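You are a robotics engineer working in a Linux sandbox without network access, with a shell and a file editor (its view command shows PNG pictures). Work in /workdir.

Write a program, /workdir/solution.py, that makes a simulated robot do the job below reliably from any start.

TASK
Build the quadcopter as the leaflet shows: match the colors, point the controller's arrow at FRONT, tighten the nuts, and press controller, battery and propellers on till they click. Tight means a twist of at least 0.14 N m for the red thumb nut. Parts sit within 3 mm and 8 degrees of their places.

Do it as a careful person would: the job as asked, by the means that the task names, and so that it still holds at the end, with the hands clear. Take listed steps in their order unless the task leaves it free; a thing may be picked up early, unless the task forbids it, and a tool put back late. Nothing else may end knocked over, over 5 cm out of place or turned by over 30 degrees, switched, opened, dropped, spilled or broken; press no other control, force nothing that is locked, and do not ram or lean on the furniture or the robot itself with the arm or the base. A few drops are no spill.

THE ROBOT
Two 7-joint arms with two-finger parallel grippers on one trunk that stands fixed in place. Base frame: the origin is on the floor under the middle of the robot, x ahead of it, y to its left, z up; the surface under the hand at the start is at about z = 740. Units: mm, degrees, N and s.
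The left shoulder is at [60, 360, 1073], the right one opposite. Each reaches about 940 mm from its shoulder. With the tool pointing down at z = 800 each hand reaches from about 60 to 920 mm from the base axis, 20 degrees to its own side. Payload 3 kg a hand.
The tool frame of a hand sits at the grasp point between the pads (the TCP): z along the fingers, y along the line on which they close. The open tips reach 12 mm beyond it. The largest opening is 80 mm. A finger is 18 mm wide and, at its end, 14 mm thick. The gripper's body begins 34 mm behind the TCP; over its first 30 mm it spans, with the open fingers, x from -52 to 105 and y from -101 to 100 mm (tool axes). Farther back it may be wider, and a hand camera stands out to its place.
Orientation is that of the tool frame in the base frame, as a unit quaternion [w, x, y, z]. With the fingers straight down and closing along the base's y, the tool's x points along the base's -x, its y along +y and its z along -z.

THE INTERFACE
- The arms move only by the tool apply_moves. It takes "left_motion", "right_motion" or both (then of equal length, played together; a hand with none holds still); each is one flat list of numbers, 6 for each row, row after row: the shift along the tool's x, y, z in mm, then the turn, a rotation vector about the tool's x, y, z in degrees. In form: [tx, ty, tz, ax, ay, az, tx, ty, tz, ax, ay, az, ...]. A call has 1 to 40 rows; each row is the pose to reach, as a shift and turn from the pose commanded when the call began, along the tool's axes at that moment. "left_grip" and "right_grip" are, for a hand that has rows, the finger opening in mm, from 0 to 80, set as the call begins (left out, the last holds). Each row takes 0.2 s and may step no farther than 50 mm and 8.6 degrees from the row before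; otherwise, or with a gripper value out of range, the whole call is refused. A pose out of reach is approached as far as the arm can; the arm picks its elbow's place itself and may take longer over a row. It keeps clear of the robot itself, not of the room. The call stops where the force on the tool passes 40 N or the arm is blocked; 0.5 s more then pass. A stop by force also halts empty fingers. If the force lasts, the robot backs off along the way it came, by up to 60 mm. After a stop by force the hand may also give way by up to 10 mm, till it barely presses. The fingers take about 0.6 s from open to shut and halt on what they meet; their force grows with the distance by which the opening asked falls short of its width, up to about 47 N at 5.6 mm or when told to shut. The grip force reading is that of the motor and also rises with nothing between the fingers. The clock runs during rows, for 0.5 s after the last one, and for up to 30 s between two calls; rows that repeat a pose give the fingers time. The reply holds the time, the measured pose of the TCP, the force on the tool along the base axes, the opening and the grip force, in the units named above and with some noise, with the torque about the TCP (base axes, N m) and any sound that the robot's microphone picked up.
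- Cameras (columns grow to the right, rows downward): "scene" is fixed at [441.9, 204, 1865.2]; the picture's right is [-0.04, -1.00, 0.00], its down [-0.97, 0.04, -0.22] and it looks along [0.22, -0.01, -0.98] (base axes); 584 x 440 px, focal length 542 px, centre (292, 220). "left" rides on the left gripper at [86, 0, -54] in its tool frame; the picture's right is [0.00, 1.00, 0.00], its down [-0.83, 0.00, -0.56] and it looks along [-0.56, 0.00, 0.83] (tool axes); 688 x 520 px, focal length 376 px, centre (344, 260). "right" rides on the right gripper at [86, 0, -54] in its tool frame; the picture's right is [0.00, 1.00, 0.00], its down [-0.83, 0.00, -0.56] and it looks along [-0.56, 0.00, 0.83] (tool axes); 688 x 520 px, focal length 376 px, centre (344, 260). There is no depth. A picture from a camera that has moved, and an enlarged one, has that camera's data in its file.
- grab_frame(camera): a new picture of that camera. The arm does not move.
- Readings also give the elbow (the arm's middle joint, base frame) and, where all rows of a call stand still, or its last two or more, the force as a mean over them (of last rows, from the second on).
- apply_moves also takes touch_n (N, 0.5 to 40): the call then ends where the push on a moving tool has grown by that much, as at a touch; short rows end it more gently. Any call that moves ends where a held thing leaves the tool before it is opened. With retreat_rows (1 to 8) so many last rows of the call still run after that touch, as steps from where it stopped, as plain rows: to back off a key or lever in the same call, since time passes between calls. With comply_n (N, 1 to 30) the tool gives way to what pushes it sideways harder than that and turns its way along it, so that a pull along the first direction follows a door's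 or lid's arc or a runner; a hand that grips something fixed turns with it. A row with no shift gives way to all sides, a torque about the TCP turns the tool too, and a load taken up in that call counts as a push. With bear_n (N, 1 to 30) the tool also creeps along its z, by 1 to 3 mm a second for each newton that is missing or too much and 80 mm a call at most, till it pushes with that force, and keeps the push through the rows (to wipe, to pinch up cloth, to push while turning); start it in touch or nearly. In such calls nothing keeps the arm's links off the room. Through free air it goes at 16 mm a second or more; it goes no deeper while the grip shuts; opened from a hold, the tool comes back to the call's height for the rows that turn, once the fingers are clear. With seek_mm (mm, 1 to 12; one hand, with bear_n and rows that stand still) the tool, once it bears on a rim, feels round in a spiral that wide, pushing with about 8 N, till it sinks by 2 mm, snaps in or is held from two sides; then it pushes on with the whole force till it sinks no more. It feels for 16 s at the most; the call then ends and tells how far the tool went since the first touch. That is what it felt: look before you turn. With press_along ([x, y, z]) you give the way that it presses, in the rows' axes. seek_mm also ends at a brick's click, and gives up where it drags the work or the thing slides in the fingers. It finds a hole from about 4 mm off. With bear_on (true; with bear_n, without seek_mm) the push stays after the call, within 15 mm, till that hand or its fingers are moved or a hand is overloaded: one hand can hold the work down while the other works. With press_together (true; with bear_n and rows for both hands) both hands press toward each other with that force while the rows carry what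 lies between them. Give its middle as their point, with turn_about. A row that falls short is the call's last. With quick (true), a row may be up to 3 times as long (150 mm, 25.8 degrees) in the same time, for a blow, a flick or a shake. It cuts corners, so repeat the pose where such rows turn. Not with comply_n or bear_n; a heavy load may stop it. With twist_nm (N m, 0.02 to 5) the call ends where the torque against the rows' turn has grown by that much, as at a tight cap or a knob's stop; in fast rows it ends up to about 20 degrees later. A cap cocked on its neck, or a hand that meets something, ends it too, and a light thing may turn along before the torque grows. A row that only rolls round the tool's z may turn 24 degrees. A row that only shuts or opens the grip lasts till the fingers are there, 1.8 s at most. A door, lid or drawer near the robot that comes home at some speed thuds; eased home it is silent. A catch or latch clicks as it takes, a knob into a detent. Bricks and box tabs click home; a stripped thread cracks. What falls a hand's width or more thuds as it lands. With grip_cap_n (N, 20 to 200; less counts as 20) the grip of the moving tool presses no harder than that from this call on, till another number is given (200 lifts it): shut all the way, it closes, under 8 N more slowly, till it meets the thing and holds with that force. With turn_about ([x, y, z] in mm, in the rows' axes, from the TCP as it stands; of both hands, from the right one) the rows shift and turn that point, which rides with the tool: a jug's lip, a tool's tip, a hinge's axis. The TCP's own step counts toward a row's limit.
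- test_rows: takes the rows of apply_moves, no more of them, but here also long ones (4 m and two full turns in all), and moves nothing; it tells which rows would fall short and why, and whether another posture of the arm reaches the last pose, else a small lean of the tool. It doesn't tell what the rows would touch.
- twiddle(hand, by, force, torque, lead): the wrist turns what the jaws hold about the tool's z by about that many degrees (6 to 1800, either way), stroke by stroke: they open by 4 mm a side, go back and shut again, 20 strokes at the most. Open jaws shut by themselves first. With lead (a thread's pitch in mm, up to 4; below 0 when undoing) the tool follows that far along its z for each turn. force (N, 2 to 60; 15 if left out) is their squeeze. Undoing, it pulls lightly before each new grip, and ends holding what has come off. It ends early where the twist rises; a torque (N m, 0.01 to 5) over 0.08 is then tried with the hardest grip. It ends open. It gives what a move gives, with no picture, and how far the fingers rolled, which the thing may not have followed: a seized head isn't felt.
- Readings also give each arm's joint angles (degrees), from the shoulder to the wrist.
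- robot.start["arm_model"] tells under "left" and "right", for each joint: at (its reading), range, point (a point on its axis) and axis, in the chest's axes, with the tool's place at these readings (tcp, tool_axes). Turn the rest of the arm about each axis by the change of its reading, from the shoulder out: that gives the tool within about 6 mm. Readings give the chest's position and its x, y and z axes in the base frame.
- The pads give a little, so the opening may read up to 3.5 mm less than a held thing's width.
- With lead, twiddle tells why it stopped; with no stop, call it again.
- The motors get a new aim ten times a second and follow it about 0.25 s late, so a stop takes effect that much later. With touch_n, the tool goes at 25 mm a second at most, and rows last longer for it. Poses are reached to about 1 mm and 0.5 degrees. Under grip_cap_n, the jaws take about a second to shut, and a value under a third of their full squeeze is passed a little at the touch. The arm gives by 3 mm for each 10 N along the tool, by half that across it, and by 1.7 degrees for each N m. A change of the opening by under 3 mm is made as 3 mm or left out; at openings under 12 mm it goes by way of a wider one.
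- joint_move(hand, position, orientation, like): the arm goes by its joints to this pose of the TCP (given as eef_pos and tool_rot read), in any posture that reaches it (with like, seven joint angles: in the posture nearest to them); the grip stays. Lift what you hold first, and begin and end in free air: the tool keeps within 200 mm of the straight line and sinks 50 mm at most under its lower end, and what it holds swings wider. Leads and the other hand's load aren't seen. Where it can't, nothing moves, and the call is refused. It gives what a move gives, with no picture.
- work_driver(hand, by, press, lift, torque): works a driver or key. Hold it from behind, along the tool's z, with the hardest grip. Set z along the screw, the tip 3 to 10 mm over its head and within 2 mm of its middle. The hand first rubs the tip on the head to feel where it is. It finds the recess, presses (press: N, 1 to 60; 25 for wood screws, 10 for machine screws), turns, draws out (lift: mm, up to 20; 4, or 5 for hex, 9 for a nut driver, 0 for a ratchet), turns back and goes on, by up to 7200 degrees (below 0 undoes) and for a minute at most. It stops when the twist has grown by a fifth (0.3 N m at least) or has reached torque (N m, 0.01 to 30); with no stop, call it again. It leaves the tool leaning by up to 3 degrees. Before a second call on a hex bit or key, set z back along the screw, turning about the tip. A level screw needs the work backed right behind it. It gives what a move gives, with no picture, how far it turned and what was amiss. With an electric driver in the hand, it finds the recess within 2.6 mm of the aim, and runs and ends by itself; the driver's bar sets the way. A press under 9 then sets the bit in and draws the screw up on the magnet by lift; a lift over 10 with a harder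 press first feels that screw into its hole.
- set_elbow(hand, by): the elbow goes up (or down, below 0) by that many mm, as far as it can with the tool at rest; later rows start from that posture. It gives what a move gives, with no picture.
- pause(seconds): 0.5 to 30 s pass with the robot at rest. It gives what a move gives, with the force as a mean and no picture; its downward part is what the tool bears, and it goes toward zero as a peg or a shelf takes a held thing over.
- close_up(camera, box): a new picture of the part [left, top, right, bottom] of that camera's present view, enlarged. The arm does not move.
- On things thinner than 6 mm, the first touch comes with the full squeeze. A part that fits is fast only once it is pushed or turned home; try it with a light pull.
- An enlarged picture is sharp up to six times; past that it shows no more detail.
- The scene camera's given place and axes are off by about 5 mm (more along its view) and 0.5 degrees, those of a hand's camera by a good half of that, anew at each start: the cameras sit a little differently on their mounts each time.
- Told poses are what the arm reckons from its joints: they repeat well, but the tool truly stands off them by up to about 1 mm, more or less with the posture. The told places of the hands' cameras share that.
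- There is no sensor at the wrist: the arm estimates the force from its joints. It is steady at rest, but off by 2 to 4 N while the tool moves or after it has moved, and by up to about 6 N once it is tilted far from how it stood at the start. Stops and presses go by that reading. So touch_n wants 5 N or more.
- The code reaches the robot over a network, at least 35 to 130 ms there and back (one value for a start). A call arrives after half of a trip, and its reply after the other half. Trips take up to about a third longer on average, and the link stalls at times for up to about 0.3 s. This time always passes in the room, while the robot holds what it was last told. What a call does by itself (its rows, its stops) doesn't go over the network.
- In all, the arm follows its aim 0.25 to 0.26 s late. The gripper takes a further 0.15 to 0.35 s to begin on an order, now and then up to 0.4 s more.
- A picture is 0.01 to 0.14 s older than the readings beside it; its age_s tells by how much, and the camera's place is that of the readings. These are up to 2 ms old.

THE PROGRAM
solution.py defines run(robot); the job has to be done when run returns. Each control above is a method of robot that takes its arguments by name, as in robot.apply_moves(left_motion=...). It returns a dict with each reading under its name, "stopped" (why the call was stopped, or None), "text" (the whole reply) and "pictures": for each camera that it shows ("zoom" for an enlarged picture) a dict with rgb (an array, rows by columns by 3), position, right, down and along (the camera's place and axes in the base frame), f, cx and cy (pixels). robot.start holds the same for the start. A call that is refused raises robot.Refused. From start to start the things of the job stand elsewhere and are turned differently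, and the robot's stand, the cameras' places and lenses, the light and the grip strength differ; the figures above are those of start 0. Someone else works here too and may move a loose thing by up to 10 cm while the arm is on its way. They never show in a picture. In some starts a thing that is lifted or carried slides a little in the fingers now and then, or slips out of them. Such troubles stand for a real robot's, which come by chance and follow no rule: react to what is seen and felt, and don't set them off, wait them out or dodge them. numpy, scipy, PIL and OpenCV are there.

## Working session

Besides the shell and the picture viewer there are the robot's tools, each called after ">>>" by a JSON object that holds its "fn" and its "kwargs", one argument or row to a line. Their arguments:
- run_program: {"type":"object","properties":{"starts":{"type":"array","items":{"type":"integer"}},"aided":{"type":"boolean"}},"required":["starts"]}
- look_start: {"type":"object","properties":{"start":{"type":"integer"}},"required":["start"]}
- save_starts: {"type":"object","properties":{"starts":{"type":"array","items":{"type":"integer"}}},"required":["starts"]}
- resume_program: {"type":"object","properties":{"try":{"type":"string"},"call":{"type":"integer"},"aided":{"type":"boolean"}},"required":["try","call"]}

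Start 0 reads:
time_s: 0.0
left_eef_pos: [482.7, 265.3, 1016.8]
left_tool_rot: [0.0, 0.0, 1.0, 0.0]
left_force: [0.1, 0.0, 0.1]
left_wrist_torque: [0.0, 0.01, 0.0]
left_width: 80.0
left_grasp_force: 0.1
left_joint angles: [5.7, -15.8, 6.8, 144.4, 2.3, 51.3, 10.8]
left_elbow: [52.1, 351.0, 1398.9]
right_eef_pos: [537.2, -146.8, 1069.1]
right_tool_rot: [0.0, -0.001, 1.0, 0.0]
right_force: [0.0, 0.0, 0.0]
right_wrist_torque: [0.0, 0.0, 0.0]
right_width: 80.0
right_grasp_force: 0.1
right_joint angles: [19.1, -4.1, 4.9, 123.7, 0.4, 60.4, 23.7]
right_elbow: [114.1, -334.0, 1394.0]
chest position: [0.0, 0.0, 1073.0]
chest axes: [[1.0, 0.0, 0.0], [0.0, 1.0, 0.0], [0.0, 0.0, 1.0]]
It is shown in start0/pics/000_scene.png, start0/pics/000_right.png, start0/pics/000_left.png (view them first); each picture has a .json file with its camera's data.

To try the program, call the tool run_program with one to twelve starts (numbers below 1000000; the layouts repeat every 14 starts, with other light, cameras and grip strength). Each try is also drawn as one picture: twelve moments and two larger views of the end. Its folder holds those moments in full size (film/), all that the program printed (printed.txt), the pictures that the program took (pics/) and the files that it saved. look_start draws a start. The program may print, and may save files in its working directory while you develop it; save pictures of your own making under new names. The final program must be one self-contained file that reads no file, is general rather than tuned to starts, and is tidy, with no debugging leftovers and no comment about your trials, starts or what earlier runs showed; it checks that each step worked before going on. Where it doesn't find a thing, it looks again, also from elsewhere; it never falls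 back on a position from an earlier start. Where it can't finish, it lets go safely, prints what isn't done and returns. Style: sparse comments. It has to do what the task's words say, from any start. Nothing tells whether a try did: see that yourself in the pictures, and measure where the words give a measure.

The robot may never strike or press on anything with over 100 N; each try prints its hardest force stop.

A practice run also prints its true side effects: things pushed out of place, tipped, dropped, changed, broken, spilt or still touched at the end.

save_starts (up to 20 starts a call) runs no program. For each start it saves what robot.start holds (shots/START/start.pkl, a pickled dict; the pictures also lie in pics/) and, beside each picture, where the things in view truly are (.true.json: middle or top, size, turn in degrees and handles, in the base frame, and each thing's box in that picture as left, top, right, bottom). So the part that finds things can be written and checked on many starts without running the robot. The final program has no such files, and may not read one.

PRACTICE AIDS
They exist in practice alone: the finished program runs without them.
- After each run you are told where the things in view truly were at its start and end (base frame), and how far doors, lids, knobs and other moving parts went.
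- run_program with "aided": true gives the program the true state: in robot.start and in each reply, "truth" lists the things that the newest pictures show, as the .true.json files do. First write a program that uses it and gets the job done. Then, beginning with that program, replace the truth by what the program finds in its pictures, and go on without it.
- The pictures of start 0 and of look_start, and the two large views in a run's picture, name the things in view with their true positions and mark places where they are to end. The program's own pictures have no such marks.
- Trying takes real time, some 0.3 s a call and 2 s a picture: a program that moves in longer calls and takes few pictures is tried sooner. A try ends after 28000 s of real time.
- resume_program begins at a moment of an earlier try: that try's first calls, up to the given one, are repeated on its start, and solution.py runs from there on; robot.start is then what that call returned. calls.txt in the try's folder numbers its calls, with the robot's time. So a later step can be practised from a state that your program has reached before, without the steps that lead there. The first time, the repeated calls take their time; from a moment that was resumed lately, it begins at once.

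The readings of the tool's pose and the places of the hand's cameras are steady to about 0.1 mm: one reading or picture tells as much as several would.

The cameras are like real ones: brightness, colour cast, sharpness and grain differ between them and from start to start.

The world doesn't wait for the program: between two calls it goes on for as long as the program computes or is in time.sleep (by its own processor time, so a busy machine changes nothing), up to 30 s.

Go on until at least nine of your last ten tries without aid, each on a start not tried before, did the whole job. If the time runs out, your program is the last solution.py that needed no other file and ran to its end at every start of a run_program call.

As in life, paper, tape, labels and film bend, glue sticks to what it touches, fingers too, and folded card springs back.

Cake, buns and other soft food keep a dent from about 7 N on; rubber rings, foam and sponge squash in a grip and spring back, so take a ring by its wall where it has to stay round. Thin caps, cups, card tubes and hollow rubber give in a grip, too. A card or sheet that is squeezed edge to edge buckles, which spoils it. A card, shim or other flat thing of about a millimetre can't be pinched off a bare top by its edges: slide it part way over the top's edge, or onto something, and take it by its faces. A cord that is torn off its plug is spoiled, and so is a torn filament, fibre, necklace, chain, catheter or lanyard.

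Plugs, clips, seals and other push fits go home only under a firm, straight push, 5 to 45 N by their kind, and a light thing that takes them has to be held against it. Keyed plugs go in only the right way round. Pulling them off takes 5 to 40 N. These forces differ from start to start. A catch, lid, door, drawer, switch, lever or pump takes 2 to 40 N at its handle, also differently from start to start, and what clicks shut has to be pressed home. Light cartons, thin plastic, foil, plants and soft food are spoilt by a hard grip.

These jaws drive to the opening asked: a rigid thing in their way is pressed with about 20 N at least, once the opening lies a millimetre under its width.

```bash
cd /workdir; ls -laR . | head -50; cat start0/pics/*.json; nproc; free -g; python3 -V
```

```text
.:
total 16
drwxr-xr-x  4 agent agent 4096 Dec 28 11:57 .
drwxr-xr-x 22 root  root  4096 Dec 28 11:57 ..
drwxr-xr-x  2 agent agent 4096 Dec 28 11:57 pics
drwxr-xr-x  3 agent agent 4096 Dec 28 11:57 start0

./pics:
total 8
drwxr-xr-x 2 agent agent 4096 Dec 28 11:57 .
drwxr-xr-x 4 agent agent 4096 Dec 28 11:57 ..

./start0:
total 12
drwxr-xr-x 3 agent agent 4096 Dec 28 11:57 .
drwxr-xr-x 4 agent agent 4096 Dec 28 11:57 ..
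drwxr-xr-x 2 agent agent 4096 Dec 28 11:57 pics

./start0/pics:
total 1332
drwxr-xr-x 2 agent agent   4096 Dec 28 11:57 .
drwxr-xr-x 3 agent agent   4096 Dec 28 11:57 ..
-rw-r--r-- 1 agent agent    190 Jan  1  1970 000_left.json
-rw-r--r-- 1 agent agent 445142 Jan  1  1970 000_left.png
-rw-r--r-- 1 agent agent    194 Jan  1  1970 000_right.json
-rw-r--r-- 1 agent agent 503622 Jan  1  1970 000_right.png
-rw-r--r-- 1 agent agent    196 Jan  1  1970 000_scene.json
-rw-r--r-- 1 agent agent 392845 Jan  1  1970 000_scene.png
{"position": [396.4, 264.0, 1070.9], "right": [-0.0009, 1.0, 0.0], "down": [0.8287, 0.0008, 0.5597], "along": [0.5597, 0.0005, -0.8287], "f": 376.0, "cx": 344.0, "cy": 260.0, "age_s": 0.045}{"position": [451.8, -147.9, 1123.4], "right": [-0.0032, 1.0, -0.0011], "down": [0.8281, 0.0033, 0.5606], "along": [0.5606, 0.001, -0.8281], "f": 376.0, "cx": 344.0, "cy": 260.0, "age_s": 0.033}{"position": [441.9, 204.0, 1865.2], "right": [-0.0402, -0.9992, 0.0], "down": [-0.975, 0.0393, -0.2188], "along": [0.2186, -0.0088, -0.9758], "f": 542.3, "cx": 292.0, "cy": 220.0, "age_s": 0.059}2
               total        used        free      shared  buff/cache   available
Mem:               3           0           3           0           0           3
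Swap:              0           0           0
Python 3.13.15
```

View /workdir/start0/pics/000_scene.png

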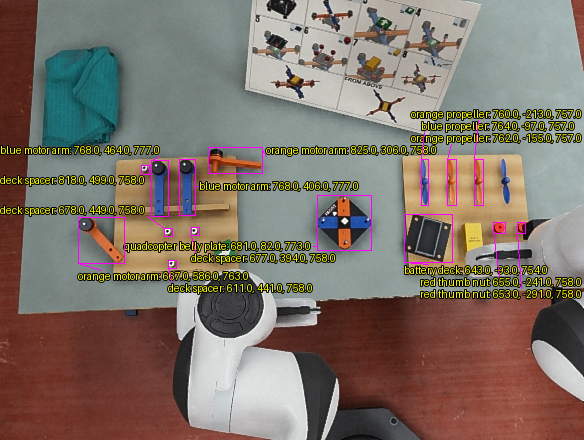

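View /workdir/start0/pics/000_right.png

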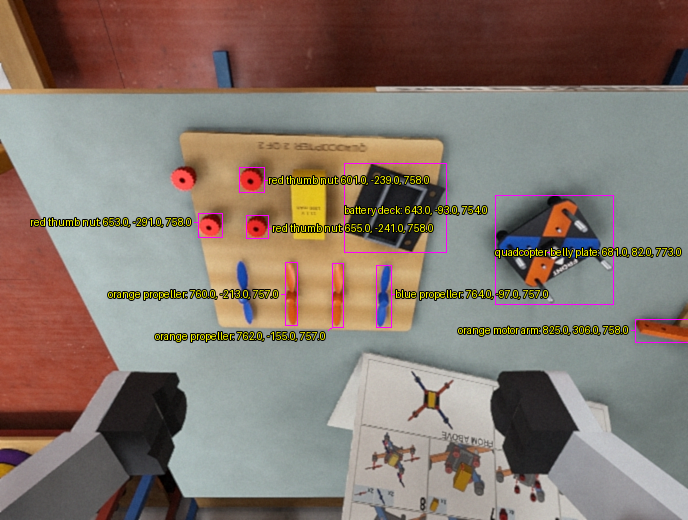

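View /workdir/start0/pics/000_left.png

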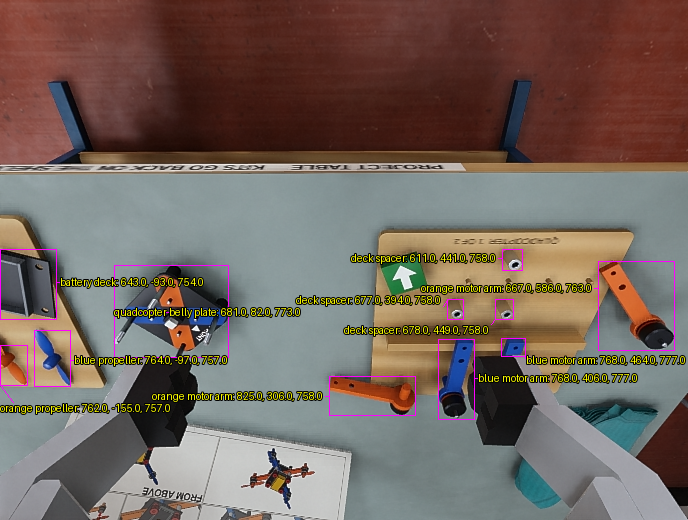

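>>> {"fn": "save_starts", "kwargs": {
  "starts": [0,1,2,3,4,5,6,7,8,9,10,11,12,13]
}}

```text
shots/0: start.pkl, pics/000_scene.true.json, pics/000_right.true.json, pics/000_left.true.json
shots/1: start.pkl, pics/000_scene.true.json, pics/000_right.true.json, pics/000_left.true.json
shots/2: start.pkl, pics/000_scene.true.json, pics/000_right.true.json, pics/000_left.true.json
shots/3: start.pkl, pics/000_scene.true.json, pics/000_right.true.json, pics/000_left.true.json
shots/4: start.pkl, pics/000_scene.true.json, pics/000_right.true.json, pics/000_left.true.json
shots/5: start.pkl, pics/000_scene.true.json, pics/000_right.true.json, pics/000_left.true.json
shots/6: start.pkl, pics/000_scene.true.json, pics/000_right.true.json, pics/000_left.true.json
shots/7: start.pkl, pics/000_scene.true.json, pics/000_right.true.json, pics/000_left.true.json
shots/8: start.pkl, pics/000_scene.true.json, pics/000_right.true.json, pics/000_left.true.json
shots/9: start.pkl, pics/000_scene.true.json, pics/000_right.true.json, pics/000_left.true.json
shots/10: start.pkl, pics/000_scene.true.json, pics/000_right.true.json, pics/000_left.true.json
shots/11: start.pkl, pics/000_scene.true.json, pics/000_right.true.json, pics/000_left.true.json
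shots/12: start.pkl, pics/000_scene.true.json, pics/000_right.true.json, pics/000_left.true.json
shots/13: start.pkl, pics/000_scene.true.json, pics/000_right.true.json, pics/000_left.true.json
```

>>> {"fn": "look_start", "kwargs": {
  "start": 1
}}

```text
time_s: 0.0
left_eef_pos: [644.2, 214.0, 1073.2]
left_tool_rot: [0.0, 0.0, 1.0, 0.0]
left_force: [0.1, 0.0, 0.0]
left_wrist_torque: [0.01, 0.0, -0.01]
left_width: 80.0
left_grasp_force: 0.0
left_joint angles: [9.7, 9.2, 4.6, 106.4, -0.8, 64.4, 14.6]
left_elbow: [189.0, 330.9, 1372.0]
right_eef_pos: [564.5, -197.5, 1017.3]
right_tool_rot: [0.0, 0.0, 1.0, -0.001]
right_force: [-0.1, -0.1, 0.1]
right_wrist_torque: [0.02, -0.01, 0.0]
right_width: 80.0
right_grasp_force: 0.0
right_joint angles: [13.5, 0.5, 4.3, 126.3, -0.1, 53.3, 18.0]
right_elbow: [140.8, -333.9, 1388.0]
chest position: [-0.0, -0.0, 1073.0]
chest axes: [[1.0, 0.0, 0.0], [0.0, 1.0, 0.0], [0.0, 0.0, 1.0]]
pictures: runs/002_start1/pics/000_scene.png, runs/002_start1/pics/000_right.png, runs/002_start1/pics/000_left.png
```

```bash
cd /workdir; ls shots/0 shots/0/pics; cat shots/0/pics/000_scene.true.json; echo; python3 -c "
import pickle
d=pickle.load(open('shots/0/start.pkl','rb'))
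for k,v in d.items():
    if k=='pictures':
        for c,p in v.items(): print(c,{a:(b if a!='rgb' else b.shape) for a,b in p.items()})
    else: print(k,repr(v))
"; pip list 2>/dev/null
```

```text
shots/0:
pics
start.pkl

shots/0/pics:
000_left.json
000_left.png
000_left.true.json
000_right.json
000_right.png
000_right.true.json
000_scene.json
000_scene.png
000_scene.true.json
{"time_s": 0.0, "things": [{"name": "quadcopter belly plate", "centre": [681.0, 82.0, 773.0], "size": [88.0, 88.0, 65.0], "yaw": -47.0, "tilt": 0, "foot_top_z": [740.0, 805.0], "box": [317, 195, 371, 250]}, {"name": "orange motor arm", "centre": [667.0, 586.0, 763.0], "size": [115.0, 32.0, 59.0], "yaw": 41.0, "tilt": 9, "foot_top_z": [725.0, 801.0], "box": [78, 217, 124, 263]}, {"name": "deck spacer", "centre": [677.0, 394.0, 758.0], "size": [13.0, 13.0, 20.0], "yaw": 132.0, "tilt": 0, "foot_top_z": [748.0, 768.0], "box": [191, 227, 199, 235]}, {"name": "blue motor arm", "centre": [768.0, 464.0, 777.0], "size": [115.0, 32.0, 59.0], "yaw": 0.0, "tilt": 0, "foot_top_z": [748.0, 807.0], "box": [151, 160, 168, 216]}, {"name": "deck spacer", "centre": [818.0, 499.0, 758.0], "size": [13.0, 13.0, 20.0], "yaw": -89.0, "tilt": 0, "foot_top_z": [748.0, 768.0], "box": [141, 165, 149, 174]}, {"name": "orange motor arm", "centre": [825.0, 306.0, 758.0], "size": [115.0, 32.0, 59.0], "yaw": 83.0, "tilt": 97, "foot_top_z": [730.0, 786.0], "box": [208, 147, 262, 173]}, {"name": "deck spacer", "centre": [678.0, 449.0, 758.0], "size": [13.0, 13.0, 20.0], "yaw": -27.0, "tilt": 0, "foot_top_z": [748.0, 768.0], "box": [164, 228, 172, 236]}, {"name": "blue motor arm", "centre": [768.0, 406.0, 777.0], "size": [115.0, 32.0, 59.0], "yaw": 0.0, "tilt": 0, "foot_top_z": [748.0, 807.0], "box": [179, 159, 195, 215]}, {"name":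 "deck spacer", "centre": [611.0, 441.0, 758.0], "size": [13.0, 13.0, 20.0], "yaw": 149.0, "tilt": 0, "foot_top_z": [748.0, 768.0], "box": [168, 260, 176, 268]}, {"name": "battery deck", "centre": [643.0, -93.0, 754.0], "size": [84.0, 84.0, 12.0], "yaw": -109.0, "tilt": 0, "foot_top_z": [748.0, 760.0], "box": [404, 214, 452, 262]}, {"name": "orange propeller", "centre": [762.0, -155.0, 757.0], "size": [102.0, 14.0, 18.0], "yaw": -2.0, "tilt": 0, "foot_top_z": [748.0, 766.0], "box": [447, 159, 456, 205]}, {"name": "red thumb nut", "centre": [655.0, -241.0, 758.0], "size": [22.0, 22.0, 20.0], "yaw": -92.0, "tilt": 0, "foot_top_z": [748.0, 768.0], "box": [493, 222, 505, 233]}, {"name": "blue propeller", "centre": [764.0, -97.0, 757.0], "size": [102.0, 14.0, 18.0], "yaw": -2.0, "tilt": 0, "foot_top_z": [748.0, 766.0], "box": [421, 159, 428, 205]}, {"name": "red thumb nut", "centre": [653.0, -291.0, 758.0], "size": [22.0, 22.0, 20.0], "yaw": -92.0, "tilt": 0, "foot_top_z": [748.0, 768.0], "box": [517, 222, 525, 233]}, {"name": "orange propeller", "centre": [760.0, -213.0, 757.0], "size": [102.0, 14.0, 18.0], "yaw": -2.0, "tilt": 0, "foot_top_z": [748.0, 766.0], "box": [474, 159, 483, 205]}, {"name": "red thumb nut", "centre": [601.0, -239.0, 758.0], "size": [22.0, 22.0, 20.0], "yaw": -92.0, "tilt": 0, "foot_top_z": [748.0, 768.0]}]}
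stopped None
text 'time_s: 0.0\nleft_eef_pos: [482.7, 265.3, 1016.8]\nleft_tool_rot: [0.0, 0.0, 1.0, 0.0]\nleft_force: [0.1, 0.0, 0.1]\nleft_wrist_torque: [0.0, 0.01, 0.0]\nleft_width: 80.0\nleft_grasp_force: 0.1\nleft_joint angles: [5.7, -15.8, 6.8, 144.4, 2.3, 51.3, 10.8]\nleft_elbow: [52.1, 351.0, 1398.9]\nright_eef_pos: [537.2, -146.8, 1069.1]\nright_tool_rot: [0.0, -0.001, 1.0, 0.0]\nright_force: [0.0, 0.0, 0.0]\nright_wrist_torque: [0.0, 0.0, 0.0]\nright_width: 80.0\nright_grasp_force: 0.1\nright_joint angles: [19.1, -4.1, 4.9, 123.7, 0.4, 60.4, 23.7]\nright_elbow: [114.1, -334.0, 1394.0]\nchest position: [0.0, 0.0, 1073.0]\nchest axes: [[1.0, 0.0, 0.0], [0.0, 1.0, 0.0], [0.0, 0.0, 1.0]]'
time_s 0.0
left_eef_pos [482.7, 265.3, 1016.8]
left_tool_rot [0.0, 0.0, 1.0, 0.0]
left_force [0.1, 0.0, 0.1]
left_wrist_torque [0.0, 0.01, 0.0]
left_width 80.0
left_grasp_force 0.1
left_joint angles [5.7, -15.8, 6.8, 144.4, 2.3, 51.3, 10.8]
left_elbow [52.1, 351.0, 1398.9]
right_eef_pos [537.2, -146.8, 1069.1]
right_tool_rot [0.0, -0.001, 1.0, 0.0]
right_force [0.0, 0.0, 0.0]
right_wrist_torque [0.0, 0.0, 0.0]
right_width 80.0
right_grasp_force 0.1
right_joint angles [19.1, -4.1, 4.9, 123.7, 0.4, 60.4, 23.7]
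right_elbow [114.1, -334.0, 1394.0]
chest position [0.0, 0.0, 1073.0]
chest axes [[1.0, 0.0, 0.0], [0.0, 1.0, 0.0], [0.0, 0.0, 1.0]]
scene {'position': array([ 441.9,  204. , 1865.2]), 'right': array([-0.0402, -0.9992,  0.    ]), 'down': array([-0.975 ,  0.0393, -0.2188]), 'along': array([ 0.2186, -0.0088, -0.9758]), 'f': 542.3, 'cx': 292.0, 'cy': 220.0, 'age_s': 0.059, 'rgb': (440, 584, 3)}
right {'position': array([ 451.8, -147.9, 1123.4]), 'right': array([-0.0032,  1.    , -0.0011]), 'down': array([0.8281, 0.0033, 0.5606]), 'along': array([ 0.5606,  0.001 , -0.8281]), 'f': 376.0, 'cx': 344.0, 'cy': 260.0, 'age_s': 0.033, 'rgb': (520, 688, 3)}
left {'position': array([ 396.4,  264. , 1070.9]), 'right': array([-9.e-04,  1.e+00,  0.e+00]), 'down': array([8.287e-01, 8.000e-04, 5.597e-01]), 'along': array([ 5.597e-01,  5.000e-04, -8.287e-01]), 'f': 376.0, 'cx': 344.0, 'cy': 260.0, 'age_s': 0.045, 'rgb': (520, 688, 3)}
arm_model {'left': {'at': [5.73, -15.78, 6.83, 144.39, 2.35, 51.34, 10.79], 'range': [[-164.0, 164.0], [-99.0, 99.0], [-164.0, 164.0], [6.0, 174.0], [-164.0, 164.0], [-33.0, 179.0], [-209.0, 119.0]], 'point': [[60.0, 360.0, 0.0], [60.0, 360.0, 0.0], [-25.5, 368.6, 304.1], [51.9, 350.9, 326.4], [396.3, 281.7, 150.7], [396.3, 281.7, 150.7], [482.7, 265.2, 43.6]], 'axis': [[0.0, 0.0, -1.0], [0.0998, 0.995, 0.0], [0.2706, -0.0271, -0.9623], [0.213, 0.9765, 0.0324], [-0.7667, 0.1465, 0.6251], [0.188, 0.9822, 0.0004], [0.0005, -0.0005, 1.0]], 'slides': [False, False, False, False, False, False, False], 'tcp': [482.6, 265.2, -56.4], 'tool_axes': [[-1.0, 0.0009, 0.0005], [0.0009, 1.0, 0.0005], [-0.0005, 0.0005, -1.0]]}, 'right': {'at': [19.11, -4.09, 4.87, 123.67, 0.36, 60.4, 23.71], 'range': [[-164.0, 164.0], [-99.0, 99.0], [-164.0, 164.0], [6.0, 174.0], [-164.0, 164.0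], [-33.0, 179.0], [-209.0, 119.0]], 'point': [[60.0, -360.0, 0.0], [60.0, -360.0, 0.0], [38.7, -367.4, 315.2], [113.9, -333.9, 321.1], [456.5, -182.4, 203.1], [456.5, -182.4, 203.1], [537.1, -147.0, 96.1]], 'axis': [[0.0, 0.0, 1.0], [-0.3274, 0.9449, 0.0], [-0.0673, -0.0233, 0.9975], [-0.4061, 0.9138, -0.006], [0.7958, 0.3504, -0.4939], [-0.4033, 0.9151, -0.0006], [0.0003, -0.0006, -1.0]], 'slides': [False, False, False, False, False, False, False], 'tcp': [537.1, -147.0, -3.9], 'tool_axes': [[-1.0, -0.0013, -0.0003], [-0.0013, 1.0, -0.0006], [0.0003, -0.0006, -1.0]]}}
```

```bash
cd /workdir; python3 -c "
import numpy,scipy,cv2,PIL;print(numpy.__version__,scipy.__version__,cv2.__version__,PIL.__version__)
import importlib
for m in ['torch','sklearn','matplotlib','mujoco','numba','skimage']:
    try: importlib.import_module(m); print(m,'yes')
    except Exception as e: print(m,'no')
"; which gcc g++ cc
cat > mont.py <<'E'
import sys,cv2,numpy as np
def mont(files,out,cols=3,scale=1.0):
    ims=[cv2.imread(f) if isinstance(f,str) else f for f in files]
    ims=[cv2.resize(i,None,fx=scale,fy=scale,interpolation=cv2.INTER_AREA if scale<1 else cv2.INTER_CUBIC) for i in ims]
    h=max(i.shape[0] for i in ims);w=max(i.shape[1] for i in ims)
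    rows=(len(ims)+cols-1)//cols
    M=np.zeros((rows*h,cols*w,3),np.uint8)
    for k,i in enumerate(ims):
        r,c=divmod(k,cols);M[r*h:r*h+i.shape[0],c*w:c*w+i.shape[1]]=i
    cv2.imwrite(out,M)
if __name__=='__main__':
    mont(sys.argv[4:],sys.argv[1],int(sys.argv[2]),float(sys.argv[3]))
E
mkdir -p v; python3 mont.py v/a.png 3 1 shots/{1,2,3,4,5,6}/pics/000_scene.png;  python3 mont.py v/b.png 3 1 shots/{7,8,9,10,11,12,13,0}/pics/000_scene.png
```

```text
2.3.5 1.16.1 4.12.0 12.3.0
torch no
sklearn no
matplotlib no
mujoco yes
numba no
skimage nowhich: no gcc in (/usr/local/sbin:/usr/local/bin:/usr/sbin:/usr/bin:/sbin:/bin)
which: no g++ in (/usr/local/sbin:/usr/local/bin:/usr/sbin:/usr/bin:/sbin:/bin)
which: no cc in (/usr/local/sbin:/usr/local/bin:/usr/sbin:/usr/bin:/sbin:/bin)
```

View /workdir/v/a.png

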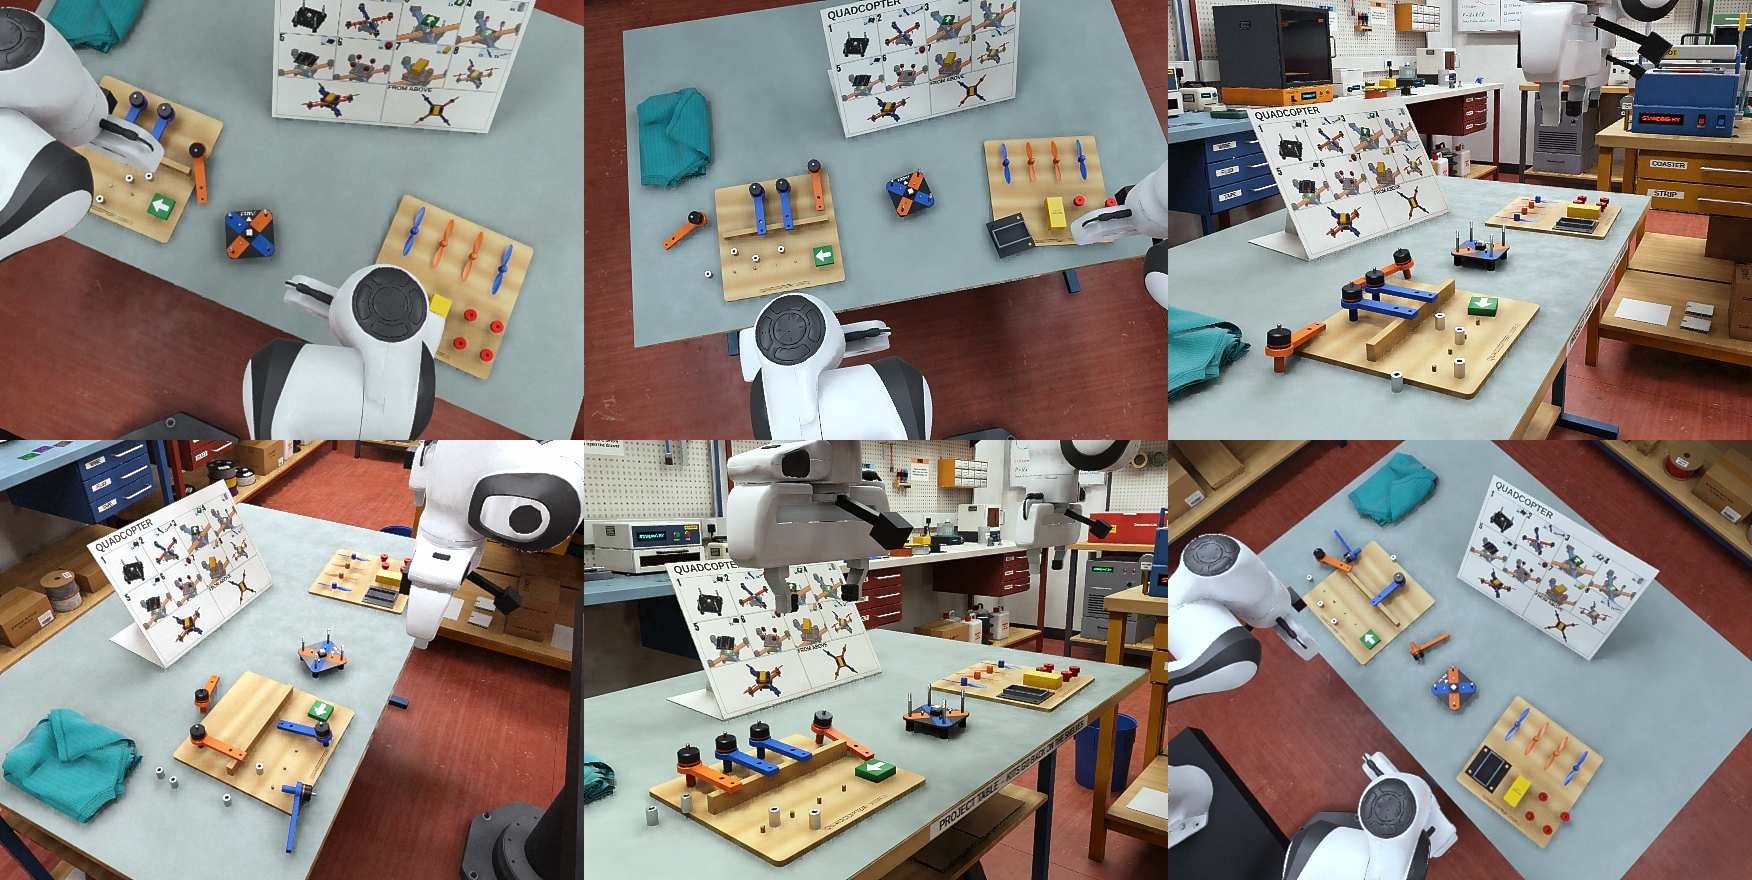

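View /workdir/v/b.png

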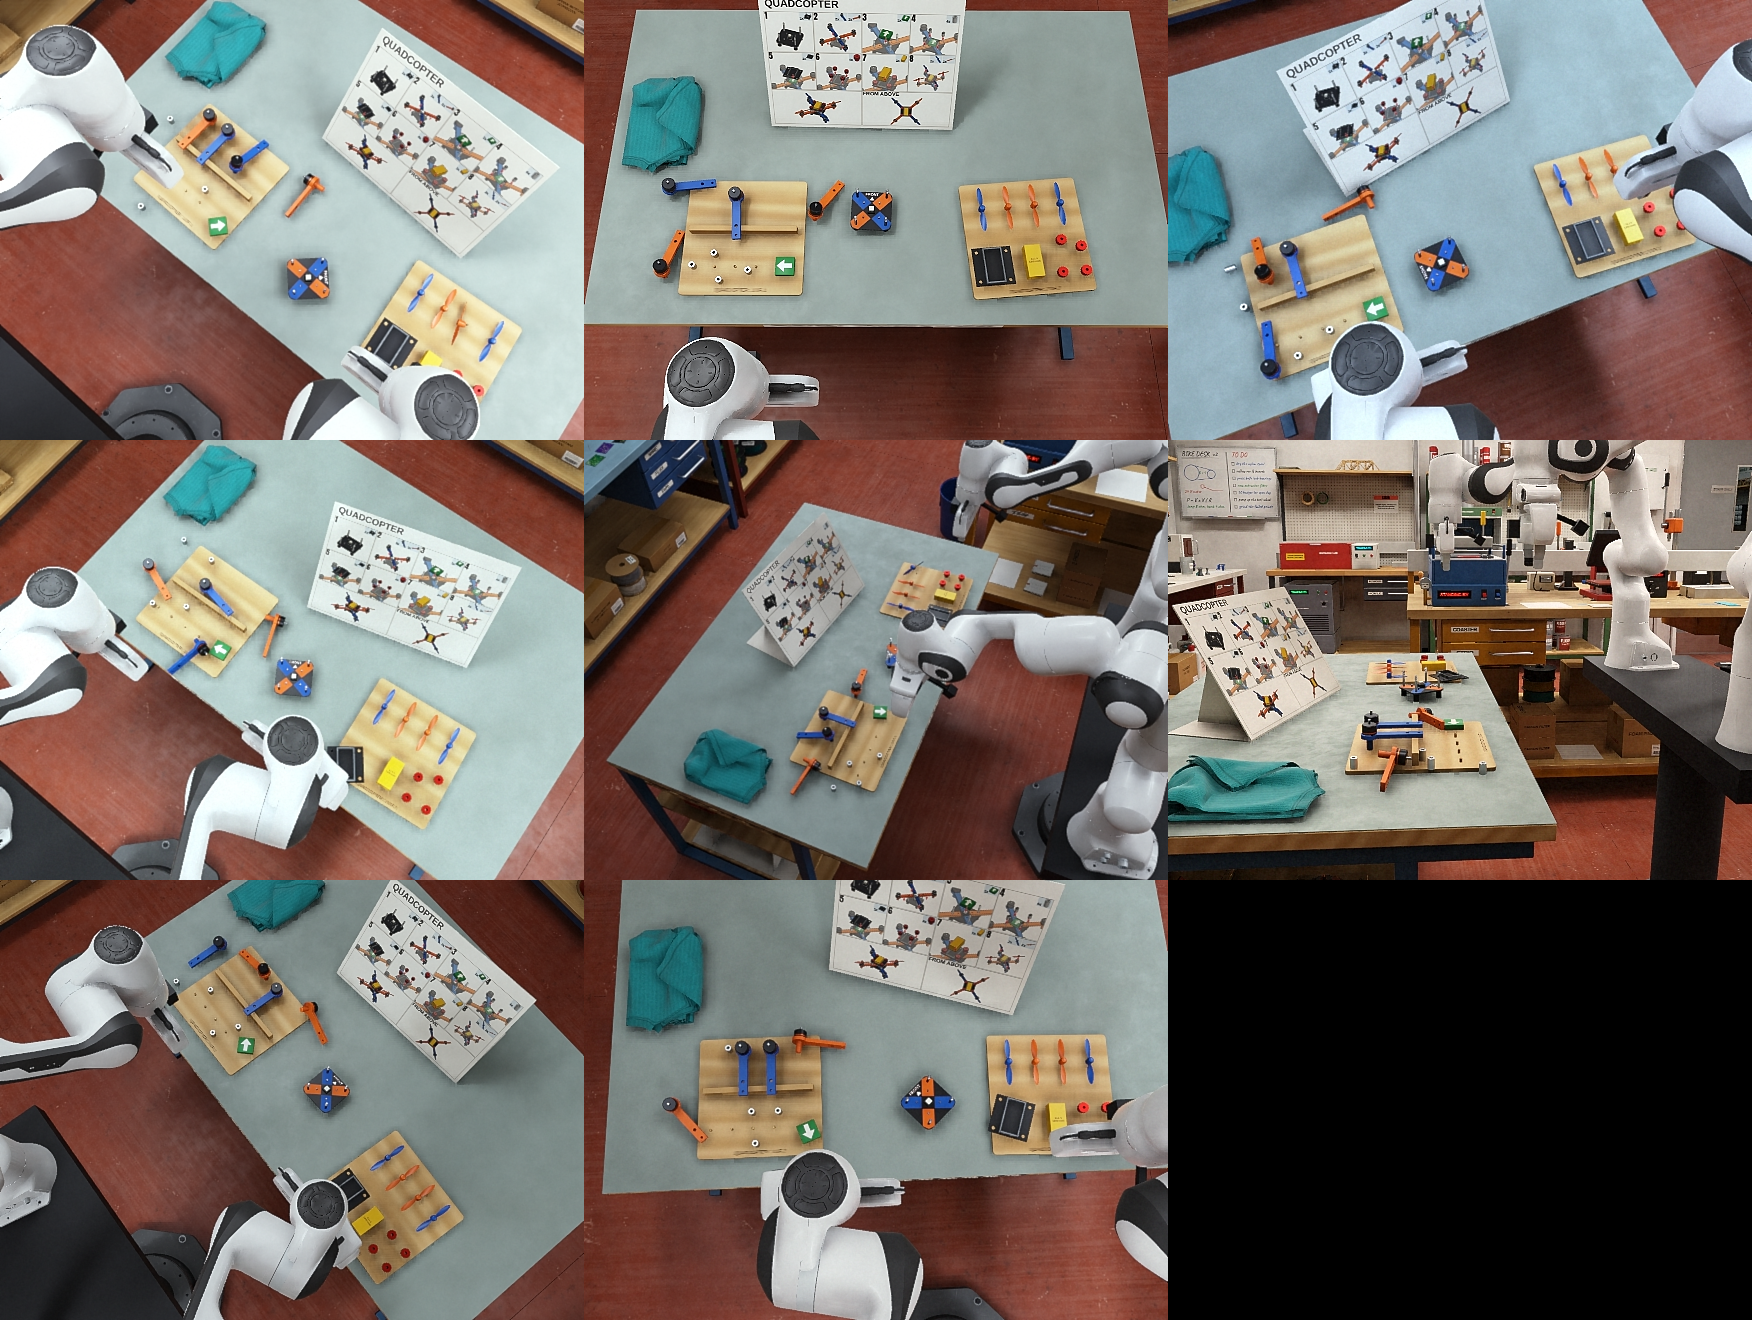

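```bash
cd /workdir; cat > tab.py <<'E'
import json,sys,pickle
for s in sys.argv[1:]:
    T={}
    for c in ['scene','left','right']:
        for t in json.load(open(f'shots/{s}/pics/000_{c}.true.json'))['things']:
            T[(t['name'],tuple(t['centre']))]=t
    d=pickle.load(open(f'shots/{s}/start.pkl','rb'))
    print('==',s,d['left_eef_pos'],d['right_eef_pos'],d['chest position'],d['arm_model']['left']['point'][0],d['pictures']['scene']['position'])
    for k in sorted(T):
        t=T[k]
        print('  ',t['name'][:22].ljust(22),[int(x) for x in t['centre']],int(t['yaw']),t['tilt'],[int(x) for x in t['foot_top_z']], {a:b for a,b in t.items() if a not in('name','centre','yaw','tilt','foot_top_z','box','size')} or '', t['size'] if s=='1' else '')
E
python3 tab.py 1 2 3 4 5 6 7 8 9 10 11 12 13
```

```text
== 1 [644.2, 214.0, 1073.2] [564.5, -197.5, 1017.3] [-0.0, -0.0, 1073.0] [60.0, 360.0, 0.0] [ 488.3 -130.8 1838.6]
   battery deck           [627, -247, 754] -163 0 [748, 760]  [84.0, 84.0, 12.0]
   blue motor arm         [768, 256, 777] 0 0 [748, 807]  [115.0, 32.0, 59.0]
   blue motor arm         [768, 314, 777] 0 0 [748, 807]  [115.0, 32.0, 59.0]
   blue propeller         [787, -258, 757] -1 0 [748, 766]  [102.0, 14.0, 18.0]
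   deck spacer            [607, 355, 758] -64 0 [748, 768]  [13.0, 13.0, 20.0]
   deck spacer            [612, 300, 758] 121 0 [748, 768]  [13.0, 13.0, 20.0]
   deck spacer            [669, 268, 758] -81 0 [748, 768]  [13.0, 13.0, 20.0]
   deck spacer            [687, 236, 758] -46 0 [748, 768]  [13.0, 13.0, 20.0]
   orange motor arm       [731, 153, 764] 28 19 [717, 810]  [115.0, 32.0, 59.0]
   orange motor arm       [750, 407, 775] 27 8 [738, 812]  [115.0, 32.0, 59.0]
   orange propeller       [784, -374, 757] -1 0 [748, 766]  [102.0, 14.0, 18.0]
   orange propeller       [785, -316, 757] -1 0 [748, 766]  [102.0, 14.0, 18.0]
   quadcopter belly plate [661, 19, 773] -63 0 [740, 805]  [88.0, 88.0, 65.0]
   red thumb nut          [626, -402, 758] -91 0 [748, 768]  [22.0, 22.0, 20.0]
   red thumb nut          [679, -453, 758] -91 0 [748, 768]  [22.0, 22.0, 20.0]
   red thumb nut          [680, -403, 758] -91 0 [748, 768]  [22.0, 22.0, 20.0]
== 2 [469.5, 351.2, 1059.1] [574.0, -167.2, 1020.8] [-0.1, -0.1, 1073.0] [60.0, 360.0, 0.0] [ 392.8  277.2 1855.5]
   battery deck           [669, -68, 754] 8 0 [748, 760]  
   blue motor arm         [818, 406, 777] 0 0 [748, 807]  
   blue motor arm         [818, 464, 777] 0 0 [748, 807]  
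   blue propeller         [837, -101, 757] -7 0 [748, 766]  
   deck spacer            [699, 591, 750] 98 0 [740, 760]  
   deck spacer            [713, 486, 758] 167 0 [748, 768]  
   deck spacer            [723, 430, 758] -67 0 [748, 768]  
   deck spacer            [736, 530, 758] -18 0 [748, 768]  
   orange motor arm       [805, 635, 760] -64 14 [717, 802]  
   orange motor arm       [857, 333, 763] -1 9 [725, 801]  
   orange propeller       [822, -216, 757] -7 0 [748, 766]  
   orange propeller       [830, -158, 757] -7 0 [748, 766]  
   quadcopter belly plate [800, 131, 773] -79 0 [740, 805]  
   red thumb nut          [662, -226, 758] -97 0 [748, 768]  
   red thumb nut          [697, -301, 758] -117 0 [748, 768]  
   red thumb nut          [715, -233, 758] -97 0 [748, 768]  
== 3 [533.4, 374.6, 1047.4] [630.3, -195.5, 1003.8] [0.1, 0.0, 1073.0] [60.0, 360.0, 0.0] [ 356.3 1018.4 1111.5]
   battery deck           [635, -160, 754] -88 0 [748, 760]  
   blue motor arm         [768, 356, 777] 0 0 [748, 807]  
   blue motor arm         [768, 414, 777] 0 0 [748, 807]  
   blue propeller         [765, -149, 757] 2 0 [748, 766]  
   deck spacer            [613, 485, 758] -33 0 [748, 768]  
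   deck spacer            [646, 413, 758] 88 0 [748, 768]  
   deck spacer            [671, 529, 750] 78 0 [740, 760]  
   deck spacer            [687, 387, 758] -33 0 [748, 768]  
   orange motor arm       [827, 509, 763] 99 9 [725, 801]  
   orange motor arm       [854, 268, 760] -127 14 [717, 802]  
   orange propeller       [767, -207, 757] 2 0 [748, 766]  
   orange propeller       [768, -265, 757] 2 0 [748, 766]  
   quadcopter belly plate [746, 103, 773] -179 0 [740, 805]  
   red thumb nut          [611, -301, 758] -88 0 [748, 768]  
   red thumb nut          [665, -299, 758] -88 0 [748, 768]  
   red thumb nut          [667, -349, 758] -88 0 [748, 768]  
== 4 [470.4, 270.8, 1020.0] [586.7, -142.1, 1052.3] [-0.1, 0.1, 1073.1] [60.0, 360.0, 0.0] [ 411.2  860.5 1441.7]
   battery deck           [653, -159, 754] -87 0 [748, 760]  
   blue motor arm         [579, 518, 758] -73 98 [729, 786]  
   blue motor arm         [638, 357, 768] 178 14 [725, 810]  
   blue propeller         [782, -145, 757] 3 0 [748, 766]  
   deck spacer            [675, 466, 758] 58 0 [748, 768]  
   deck spacer            [696, 540, 750] -30 0 [740, 760]  
   deck spacer            [799, 551, 750] 160 0 [740, 760]  
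   deck spacer            [833, 546, 750] -75 0 [740, 760]  
   orange motor arm       [761, 465, 777] -2 0 [748, 807]  
   orange motor arm       [867, 343, 760] 109 14 [717, 802]  
   orange propeller       [785, -203, 757] 3 0 [748, 766]  
   orange propeller       [788, -261, 757] 3 0 [748, 766]  
   quadcopter belly plate [694, 144, 773] 141 0 [740, 805]  
   red thumb nut          [632, -300, 758] -87 0 [748, 768]  
   red thumb nut          [686, -297, 758] -87 0 [748, 768]  
   red thumb nut          [704, -343, 758] 24 0 [748, 768]  
== 5 [601.7, 329.8, 1012.4] [627.2, -282.5, 995.9] [-0.1, -0.0, 1073.1] [60.0, 360.0, 0.0] [ 165.5  774.8 1095.8]
   battery deck           [646, -265, 754] -87 0 [748, 760]  
   blue motor arm         [770, 250, 777] -1 0 [748, 807]  
   blue motor arm         [771, 308, 777] -1 0 [748, 807]  
   blue propeller         [775, -251, 757] 3 0 [748, 766]  
   deck spacer            [611, 340, 758] 122 0 [748, 768]  
   deck spacer            [651, 364, 758] -108 0 [748, 768]  
   deck spacer            [759, 407, 758] 125 0 [748, 768]  
   deck spacer            [777, 443, 750] -151 0 [740, 760]  
   orange motor arm       [739, 155, 768] 0 14 [725, 810]  
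   orange motor arm       [772, 366, 777] -1 0 [748, 807]  
   orange propeller       [778, -309, 757] 3 0 [748, 766]  
   orange propeller       [781, -367, 757] 3 0 [748, 766]  
   quadcopter belly plate [694, -29, 773] -175 0 [740, 805]  
   red thumb nut          [625, -406, 758] -87 0 [748, 768]  
   red thumb nut          [679, -403, 758] -87 0 [748, 768]  
   red thumb nut          [680, -443, 758] -162 0 [748, 768]  
== 6 [529.6, 359.8, 1045.9] [482.6, -46.4, 1010.6] [-0.1, 0.1, 1073.0] [60.0, 360.0, 0.0] [ 565.6  -92.3 1863.2]
   battery deck           [638, -106, 754] -81 0 [748, 760]  
   blue motor arm         [768, 406, 777] 0 0 [748, 807]  
   blue motor arm         [774, 600, 758] -99 97 [730, 785]  
   blue propeller         [765, -79, 757] 9 0 [748, 766]  
   deck spacer            [609, 443, 758] -25 0 [748, 768]  
   deck spacer            [614, 507, 758] 179 0 [748, 768]  
   deck spacer            [641, 592, 750] -76 0 [740, 760]  
   deck spacer            [844, 474, 758] 51 0 [748, 768]  
   orange motor arm       [716, 574, 775] 108 7 [738, 811]  
   orange motor arm       [750, 224, 753] 165 97 [730, 776]  
   orange propeller       [774, -136, 757] 9 0 [748, 766]  
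   orange propeller       [783, -193, 757] 9 0 [748, 766]  
   quadcopter belly plate [713, 95, 773] 4 0 [740, 805]  
   red thumb nut          [632, -248, 758] -81 0 [748, 768]  
   red thumb nut          [685, -240, 758] -81 0 [748, 768]  
   red thumb nut          [690, -306, 758] -21 0 [748, 768]  
== 7 [599.7, 212.5, 1095.8] [563.5, -338.9, 1008.6] [0.1, 0.0, 1073.0] [60.0, 360.0, 0.0] [ 488.3 -187.8 1850.2]
   battery deck           [662, -318, 754] -87 0 [748, 760]  
   blue motor arm         [776, 258, 777] -3 0 [748, 807]  
   blue motor arm         [806, 185, 766] 174 16 [722, 811]  
   blue propeller         [791, -305, 757] 3 0 [748, 766]  
   deck spacer            [562, 300, 750] -163 0 [740, 760]  
   deck spacer            [680, 211, 758] 84 0 [748, 768]  
   deck spacer            [694, 398, 750] -53 0 [740, 760]  
   deck spacer            [765, 396, 750] -126 0 [740, 760]  
   orange motor arm       [778, 316, 777] -3 0 [748, 807]  
   orange motor arm       [806, 30, 753] -1 97 [730, 776]  
   orange propeller       [790, -409, 755] 14 90 [748, 762]  
   orange propeller       [794, -363, 757] 3 0 [748, 766]  
   quadcopter belly plate [664, -97, 773] -139 0 [740, 805]  
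   red thumb nut          [640, -459, 758] -87 0 [748, 768]  
   red thumb nut          [694, -457, 758] -87 0 [748, 768]  
   red thumb nut          [697, -507, 758] -87 0 [748, 768]  
== 8 [406.9, 330.6, 1067.3] [418.4, -579.0, 1050.5] [0.0, 0.0, 1072.9] [60.0, 360.0, 0.0] [ 333.2  152.9 1988.2]
   battery deck           [698, -99, 754] -85 0 [748, 760]  
   blue motor arm         [805, 450, 777] 5 0 [748, 807]  
   blue motor arm         [877, 563, 763] 101 9 [725, 801]  
   blue propeller         [827, -81, 757] 5 0 [748, 766]  
   deck spacer            [663, 478, 758] 118 0 [748, 768]  
   deck spacer            [684, 419, 758] 110 0 [748, 768]  
   deck spacer            [695, 537, 758] -90 0 [748, 768]  
   deck spacer            [721, 493, 758] 114 0 [748, 768]  
   orange motor arm       [723, 588, 760] 166 14 [717, 802]  
   orange motor arm       [847, 259, 760] 146 14 [717, 802]  
   orange propeller       [832, -139, 757] 5 0 [748, 766]  
   orange propeller       [837, -196, 757] 5 0 [748, 766]  
   quadcopter belly plate [818, 161, 773] -92 0 [740, 805]  
   red thumb nut          [682, -241, 758] -85 0 [748, 768]  
   red thumb nut          [740, -286, 758] -85 0 [748, 768]  
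   red thumb nut          [754, -245, 758] 46 0 [748, 768]  
== 9 [515.2, 184.3, 1012.6] [637.6, -286.1, 1093.2] [-0.1, -0.0, 1073.1] [60.0, 360.0, 0.0] [ 414.5  135.1 1844.4]
   battery deck           [679, -252, 754] -94 0 [748, 760]  
   blue motor arm         [690, 400, 768] 176 14 [725, 810]  
   blue motor arm         [818, 314, 777] 0 0 [748, 807]  
   blue propeller         [809, -253, 757] -4 0 [748, 766]  
   deck spacer            [660, 353, 758] -90 0 [748, 768]  
   deck spacer            [685, 285, 758] 137 0 [748, 768]  
   deck spacer            [787, 428, 750] 87 0 [740, 760]  
   deck spacer            [876, 438, 746] -1 90 [737, 755]  
   orange motor arm       [867, 373, 764] -175 19 [717, 810]  
   orange motor arm       [921, 180, 753] -82 90 [733, 773]  
   orange propeller       [801, -369, 757] -4 0 [748, 766]  
   orange propeller       [805, -311, 757] -4 0 [748, 766]  
   quadcopter belly plate [732, 44, 773] 5 0 [740, 805]  
   red thumb nut          [642, -390, 758] -94 0 [748, 768]  
   red thumb nut          [696, -393, 758] -94 0 [748, 768]  
   red thumb nut          [704, -459, 758] 28 0 [748, 768]  
== 10 [503.3, 240.1, 1080.0] [538.3, -171.7, 1075.8] [-0.2, 0.1, 1073.0] [60.0, 360.0, 0.0] [ 422.4 -267.5 2155.7]
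   battery deck           [655, -233, 754] 127 0 [748, 760]  
   blue motor arm         [630, 223, 759] -13 71 [726, 792]  
   blue motor arm         [789, 263, 777] 78 0 [748, 807]  
   blue propeller         [821, -226, 757] 5 0 [748, 766]  
   deck spacer            [685, 385, 758] -44 0 [748, 768]  
   deck spacer            [729, 312, 758] 113 0 [748, 768]  
   deck spacer            [866, 345, 758] 150 0 [748, 768]  
   deck spacer            [870, 443, 750] -178 0 [740, 760]  
   orange motor arm       [741, 419, 763] 69 9 [725, 801]  
   orange motor arm       [800, 99, 753] 21 97 [730, 776]  
   orange propeller       [826, -283, 757] 5 0 [748, 766]  
   orange propeller       [831, -341, 757] 5 0 [748, 766]  
   quadcopter belly plate [745, -13, 773] -58 0 [740, 805]  
   red thumb nut          [676, -386, 758] -85 0 [748, 768]  
   red thumb nut          [730, -381, 758] -85 0 [748, 768]  
   red thumb nut          [752, -421, 758] 76 0 [748, 768]  
== 11 [597.8, 297.8, 1007.4] [640.8, -269.2, 1093.1] [-0.0, -0.1, 1073.0] [60.0, 360.0, 0.0] [ 343.1 1128.7 2253.5]
   battery deck           [683, -206, 754] -88 0 [748, 760]  
   blue motor arm         [818, 306, 777] 0 0 [748, 807]  
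   blue motor arm         [856, 373, 766] -167 17 [720, 811]  
   blue propeller         [813, -195, 757] 2 0 [748, 766]  
   deck spacer            [660, 365, 758] 19 0 [748, 768]  
   deck spacer            [680, 464, 758] 112 0 [748, 768]  
   deck spacer            [728, 419, 758] 113 0 [748, 768]  
   deck spacer            [741, 498, 750] 150 0 [740, 760]  
   orange motor arm       [815, 147, 760] 98 14 [717, 802]  
   orange motor arm       [828, 499, 758] -99 97 [730, 785]  
   orange propeller       [815, -253, 757] 2 0 [748, 766]  
   orange propeller       [817, -311, 757] 2 0 [748, 766]  
   quadcopter belly plate [736, 9, 773] -72 0 [740, 805]  
   red thumb nut          [660, -347, 758] -88 0 [748, 768]  
   red thumb nut          [714, -346, 758] -88 0 [748, 768]  
   red thumb nut          [715, -395, 758] -88 0 [748, 768]  
== 12 [485.9, 234.9, 1088.2] [638.1, -204.1, 1058.7] [0.0, 0.0, 1073.2] [60.0, 360.0, 0.0] [ 724.9 1430.7 1147.2]
   battery deck           [629, -203, 754] 25 0 [748, 760]  
   blue motor arm         [767, 306, 777] 0 0 [748, 807]  
   blue motor arm         [767, 364, 777] 0 0 [748, 807]  
   blue propeller         [794, -199, 757] 2 0 [748, 766]  
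   deck spacer            [610, 473, 750] -19 0 [740, 760]  
   deck spacer            [698, 464, 758] 117 0 [748, 768]  
   deck spacer            [712, 424, 758] -167 0 [748, 768]  
   deck spacer            [830, 454, 758] 78 0 [748, 768]  
   orange motor arm       [692, 214, 758] -64 96 [737, 778]  
   orange motor arm       [767, 483, 758] -99 97 [730, 785]  
   orange propeller       [796, -257, 757] 2 0 [748, 766]  
   orange propeller       [798, -315, 757] 2 0 [748, 766]  
   quadcopter belly plate [708, -30, 773] 119 0 [740, 805]  
   red thumb nut          [642, -352, 758] -88 0 [748, 768]  
   red thumb nut          [692, -409, 758] 4 0 [748, 768]  
   red thumb nut          [695, -350, 758] -88 0 [748, 768]  
== 13 [501.1, 331.2, 1083.0] [505.5, -155.5, 1023.4] [-0.0, 0.2, 1073.0] [60.0, 360.0, 0.0] [ 411.8 -185.3 2163.8]
   battery deck           [628, -144, 754] -93 0 [748, 760]  
   blue motor arm         [738, 560, 760] -7 14 [717, 802]  
   blue motor arm         [768, 356, 777] 0 0 [748, 807]  
   blue propeller         [758, -143, 757] -3 0 [748, 766]  
   deck spacer            [616, 368, 758] -117 0 [748, 768]  
   deck spacer            [627, 544, 750] -58 0 [740, 760]  
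   deck spacer            [676, 342, 758] -158 0 [748, 768]  
   deck spacer            [681, 467, 758] -60 0 [748, 768]  
   orange motor arm       [815, 457, 768] -87 14 [725, 810]  
   orange motor arm       [840, 233, 756] 77 125 [719, 794]  
   orange propeller       [753, -258, 757] -3 0 [748, 766]  
   orange propeller       [756, -201, 757] -3 0 [748, 766]  
   quadcopter belly plate [747, 77, 773] -87 0 [740, 805]  
   red thumb nut          [594, -282, 758] -93 0 [748, 768]  
   red thumb nut          [645, -335, 758] -93 0 [748, 768]  
   red thumb nut          [648, -285, 758] -93 0 [748, 768]  
```

```bash
cd /workdir; cat > solution.py <<'E'
import numpy as np, cv2, time
from scipy.spatial.transform import Rotation as Rot
def run(robot):
    def cu(c,b):
        r=robot.close_up(camera=c,box=b)
        p=r['pictures']['zoom']
        print(c,b,p['rgb'].shape,p['f'],p['cx'],p['cy'],p['position'],p['along'],r.get('time_s'), list(r.keys()))
        print(r['text'])
    cu('scene',[170,0,280,66])
    cu('scene',[275,0,385,66])
    cu('scene',[170,50,280,133])
    cu('scene',[275,50,385,133])
    cu('scene',[250,175,330,245])
    cu('scene',[370,170,520,300])
    cu('scene',[60,170,260,300])
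    print(dir(robot))
E
```

```text
(no output)
```

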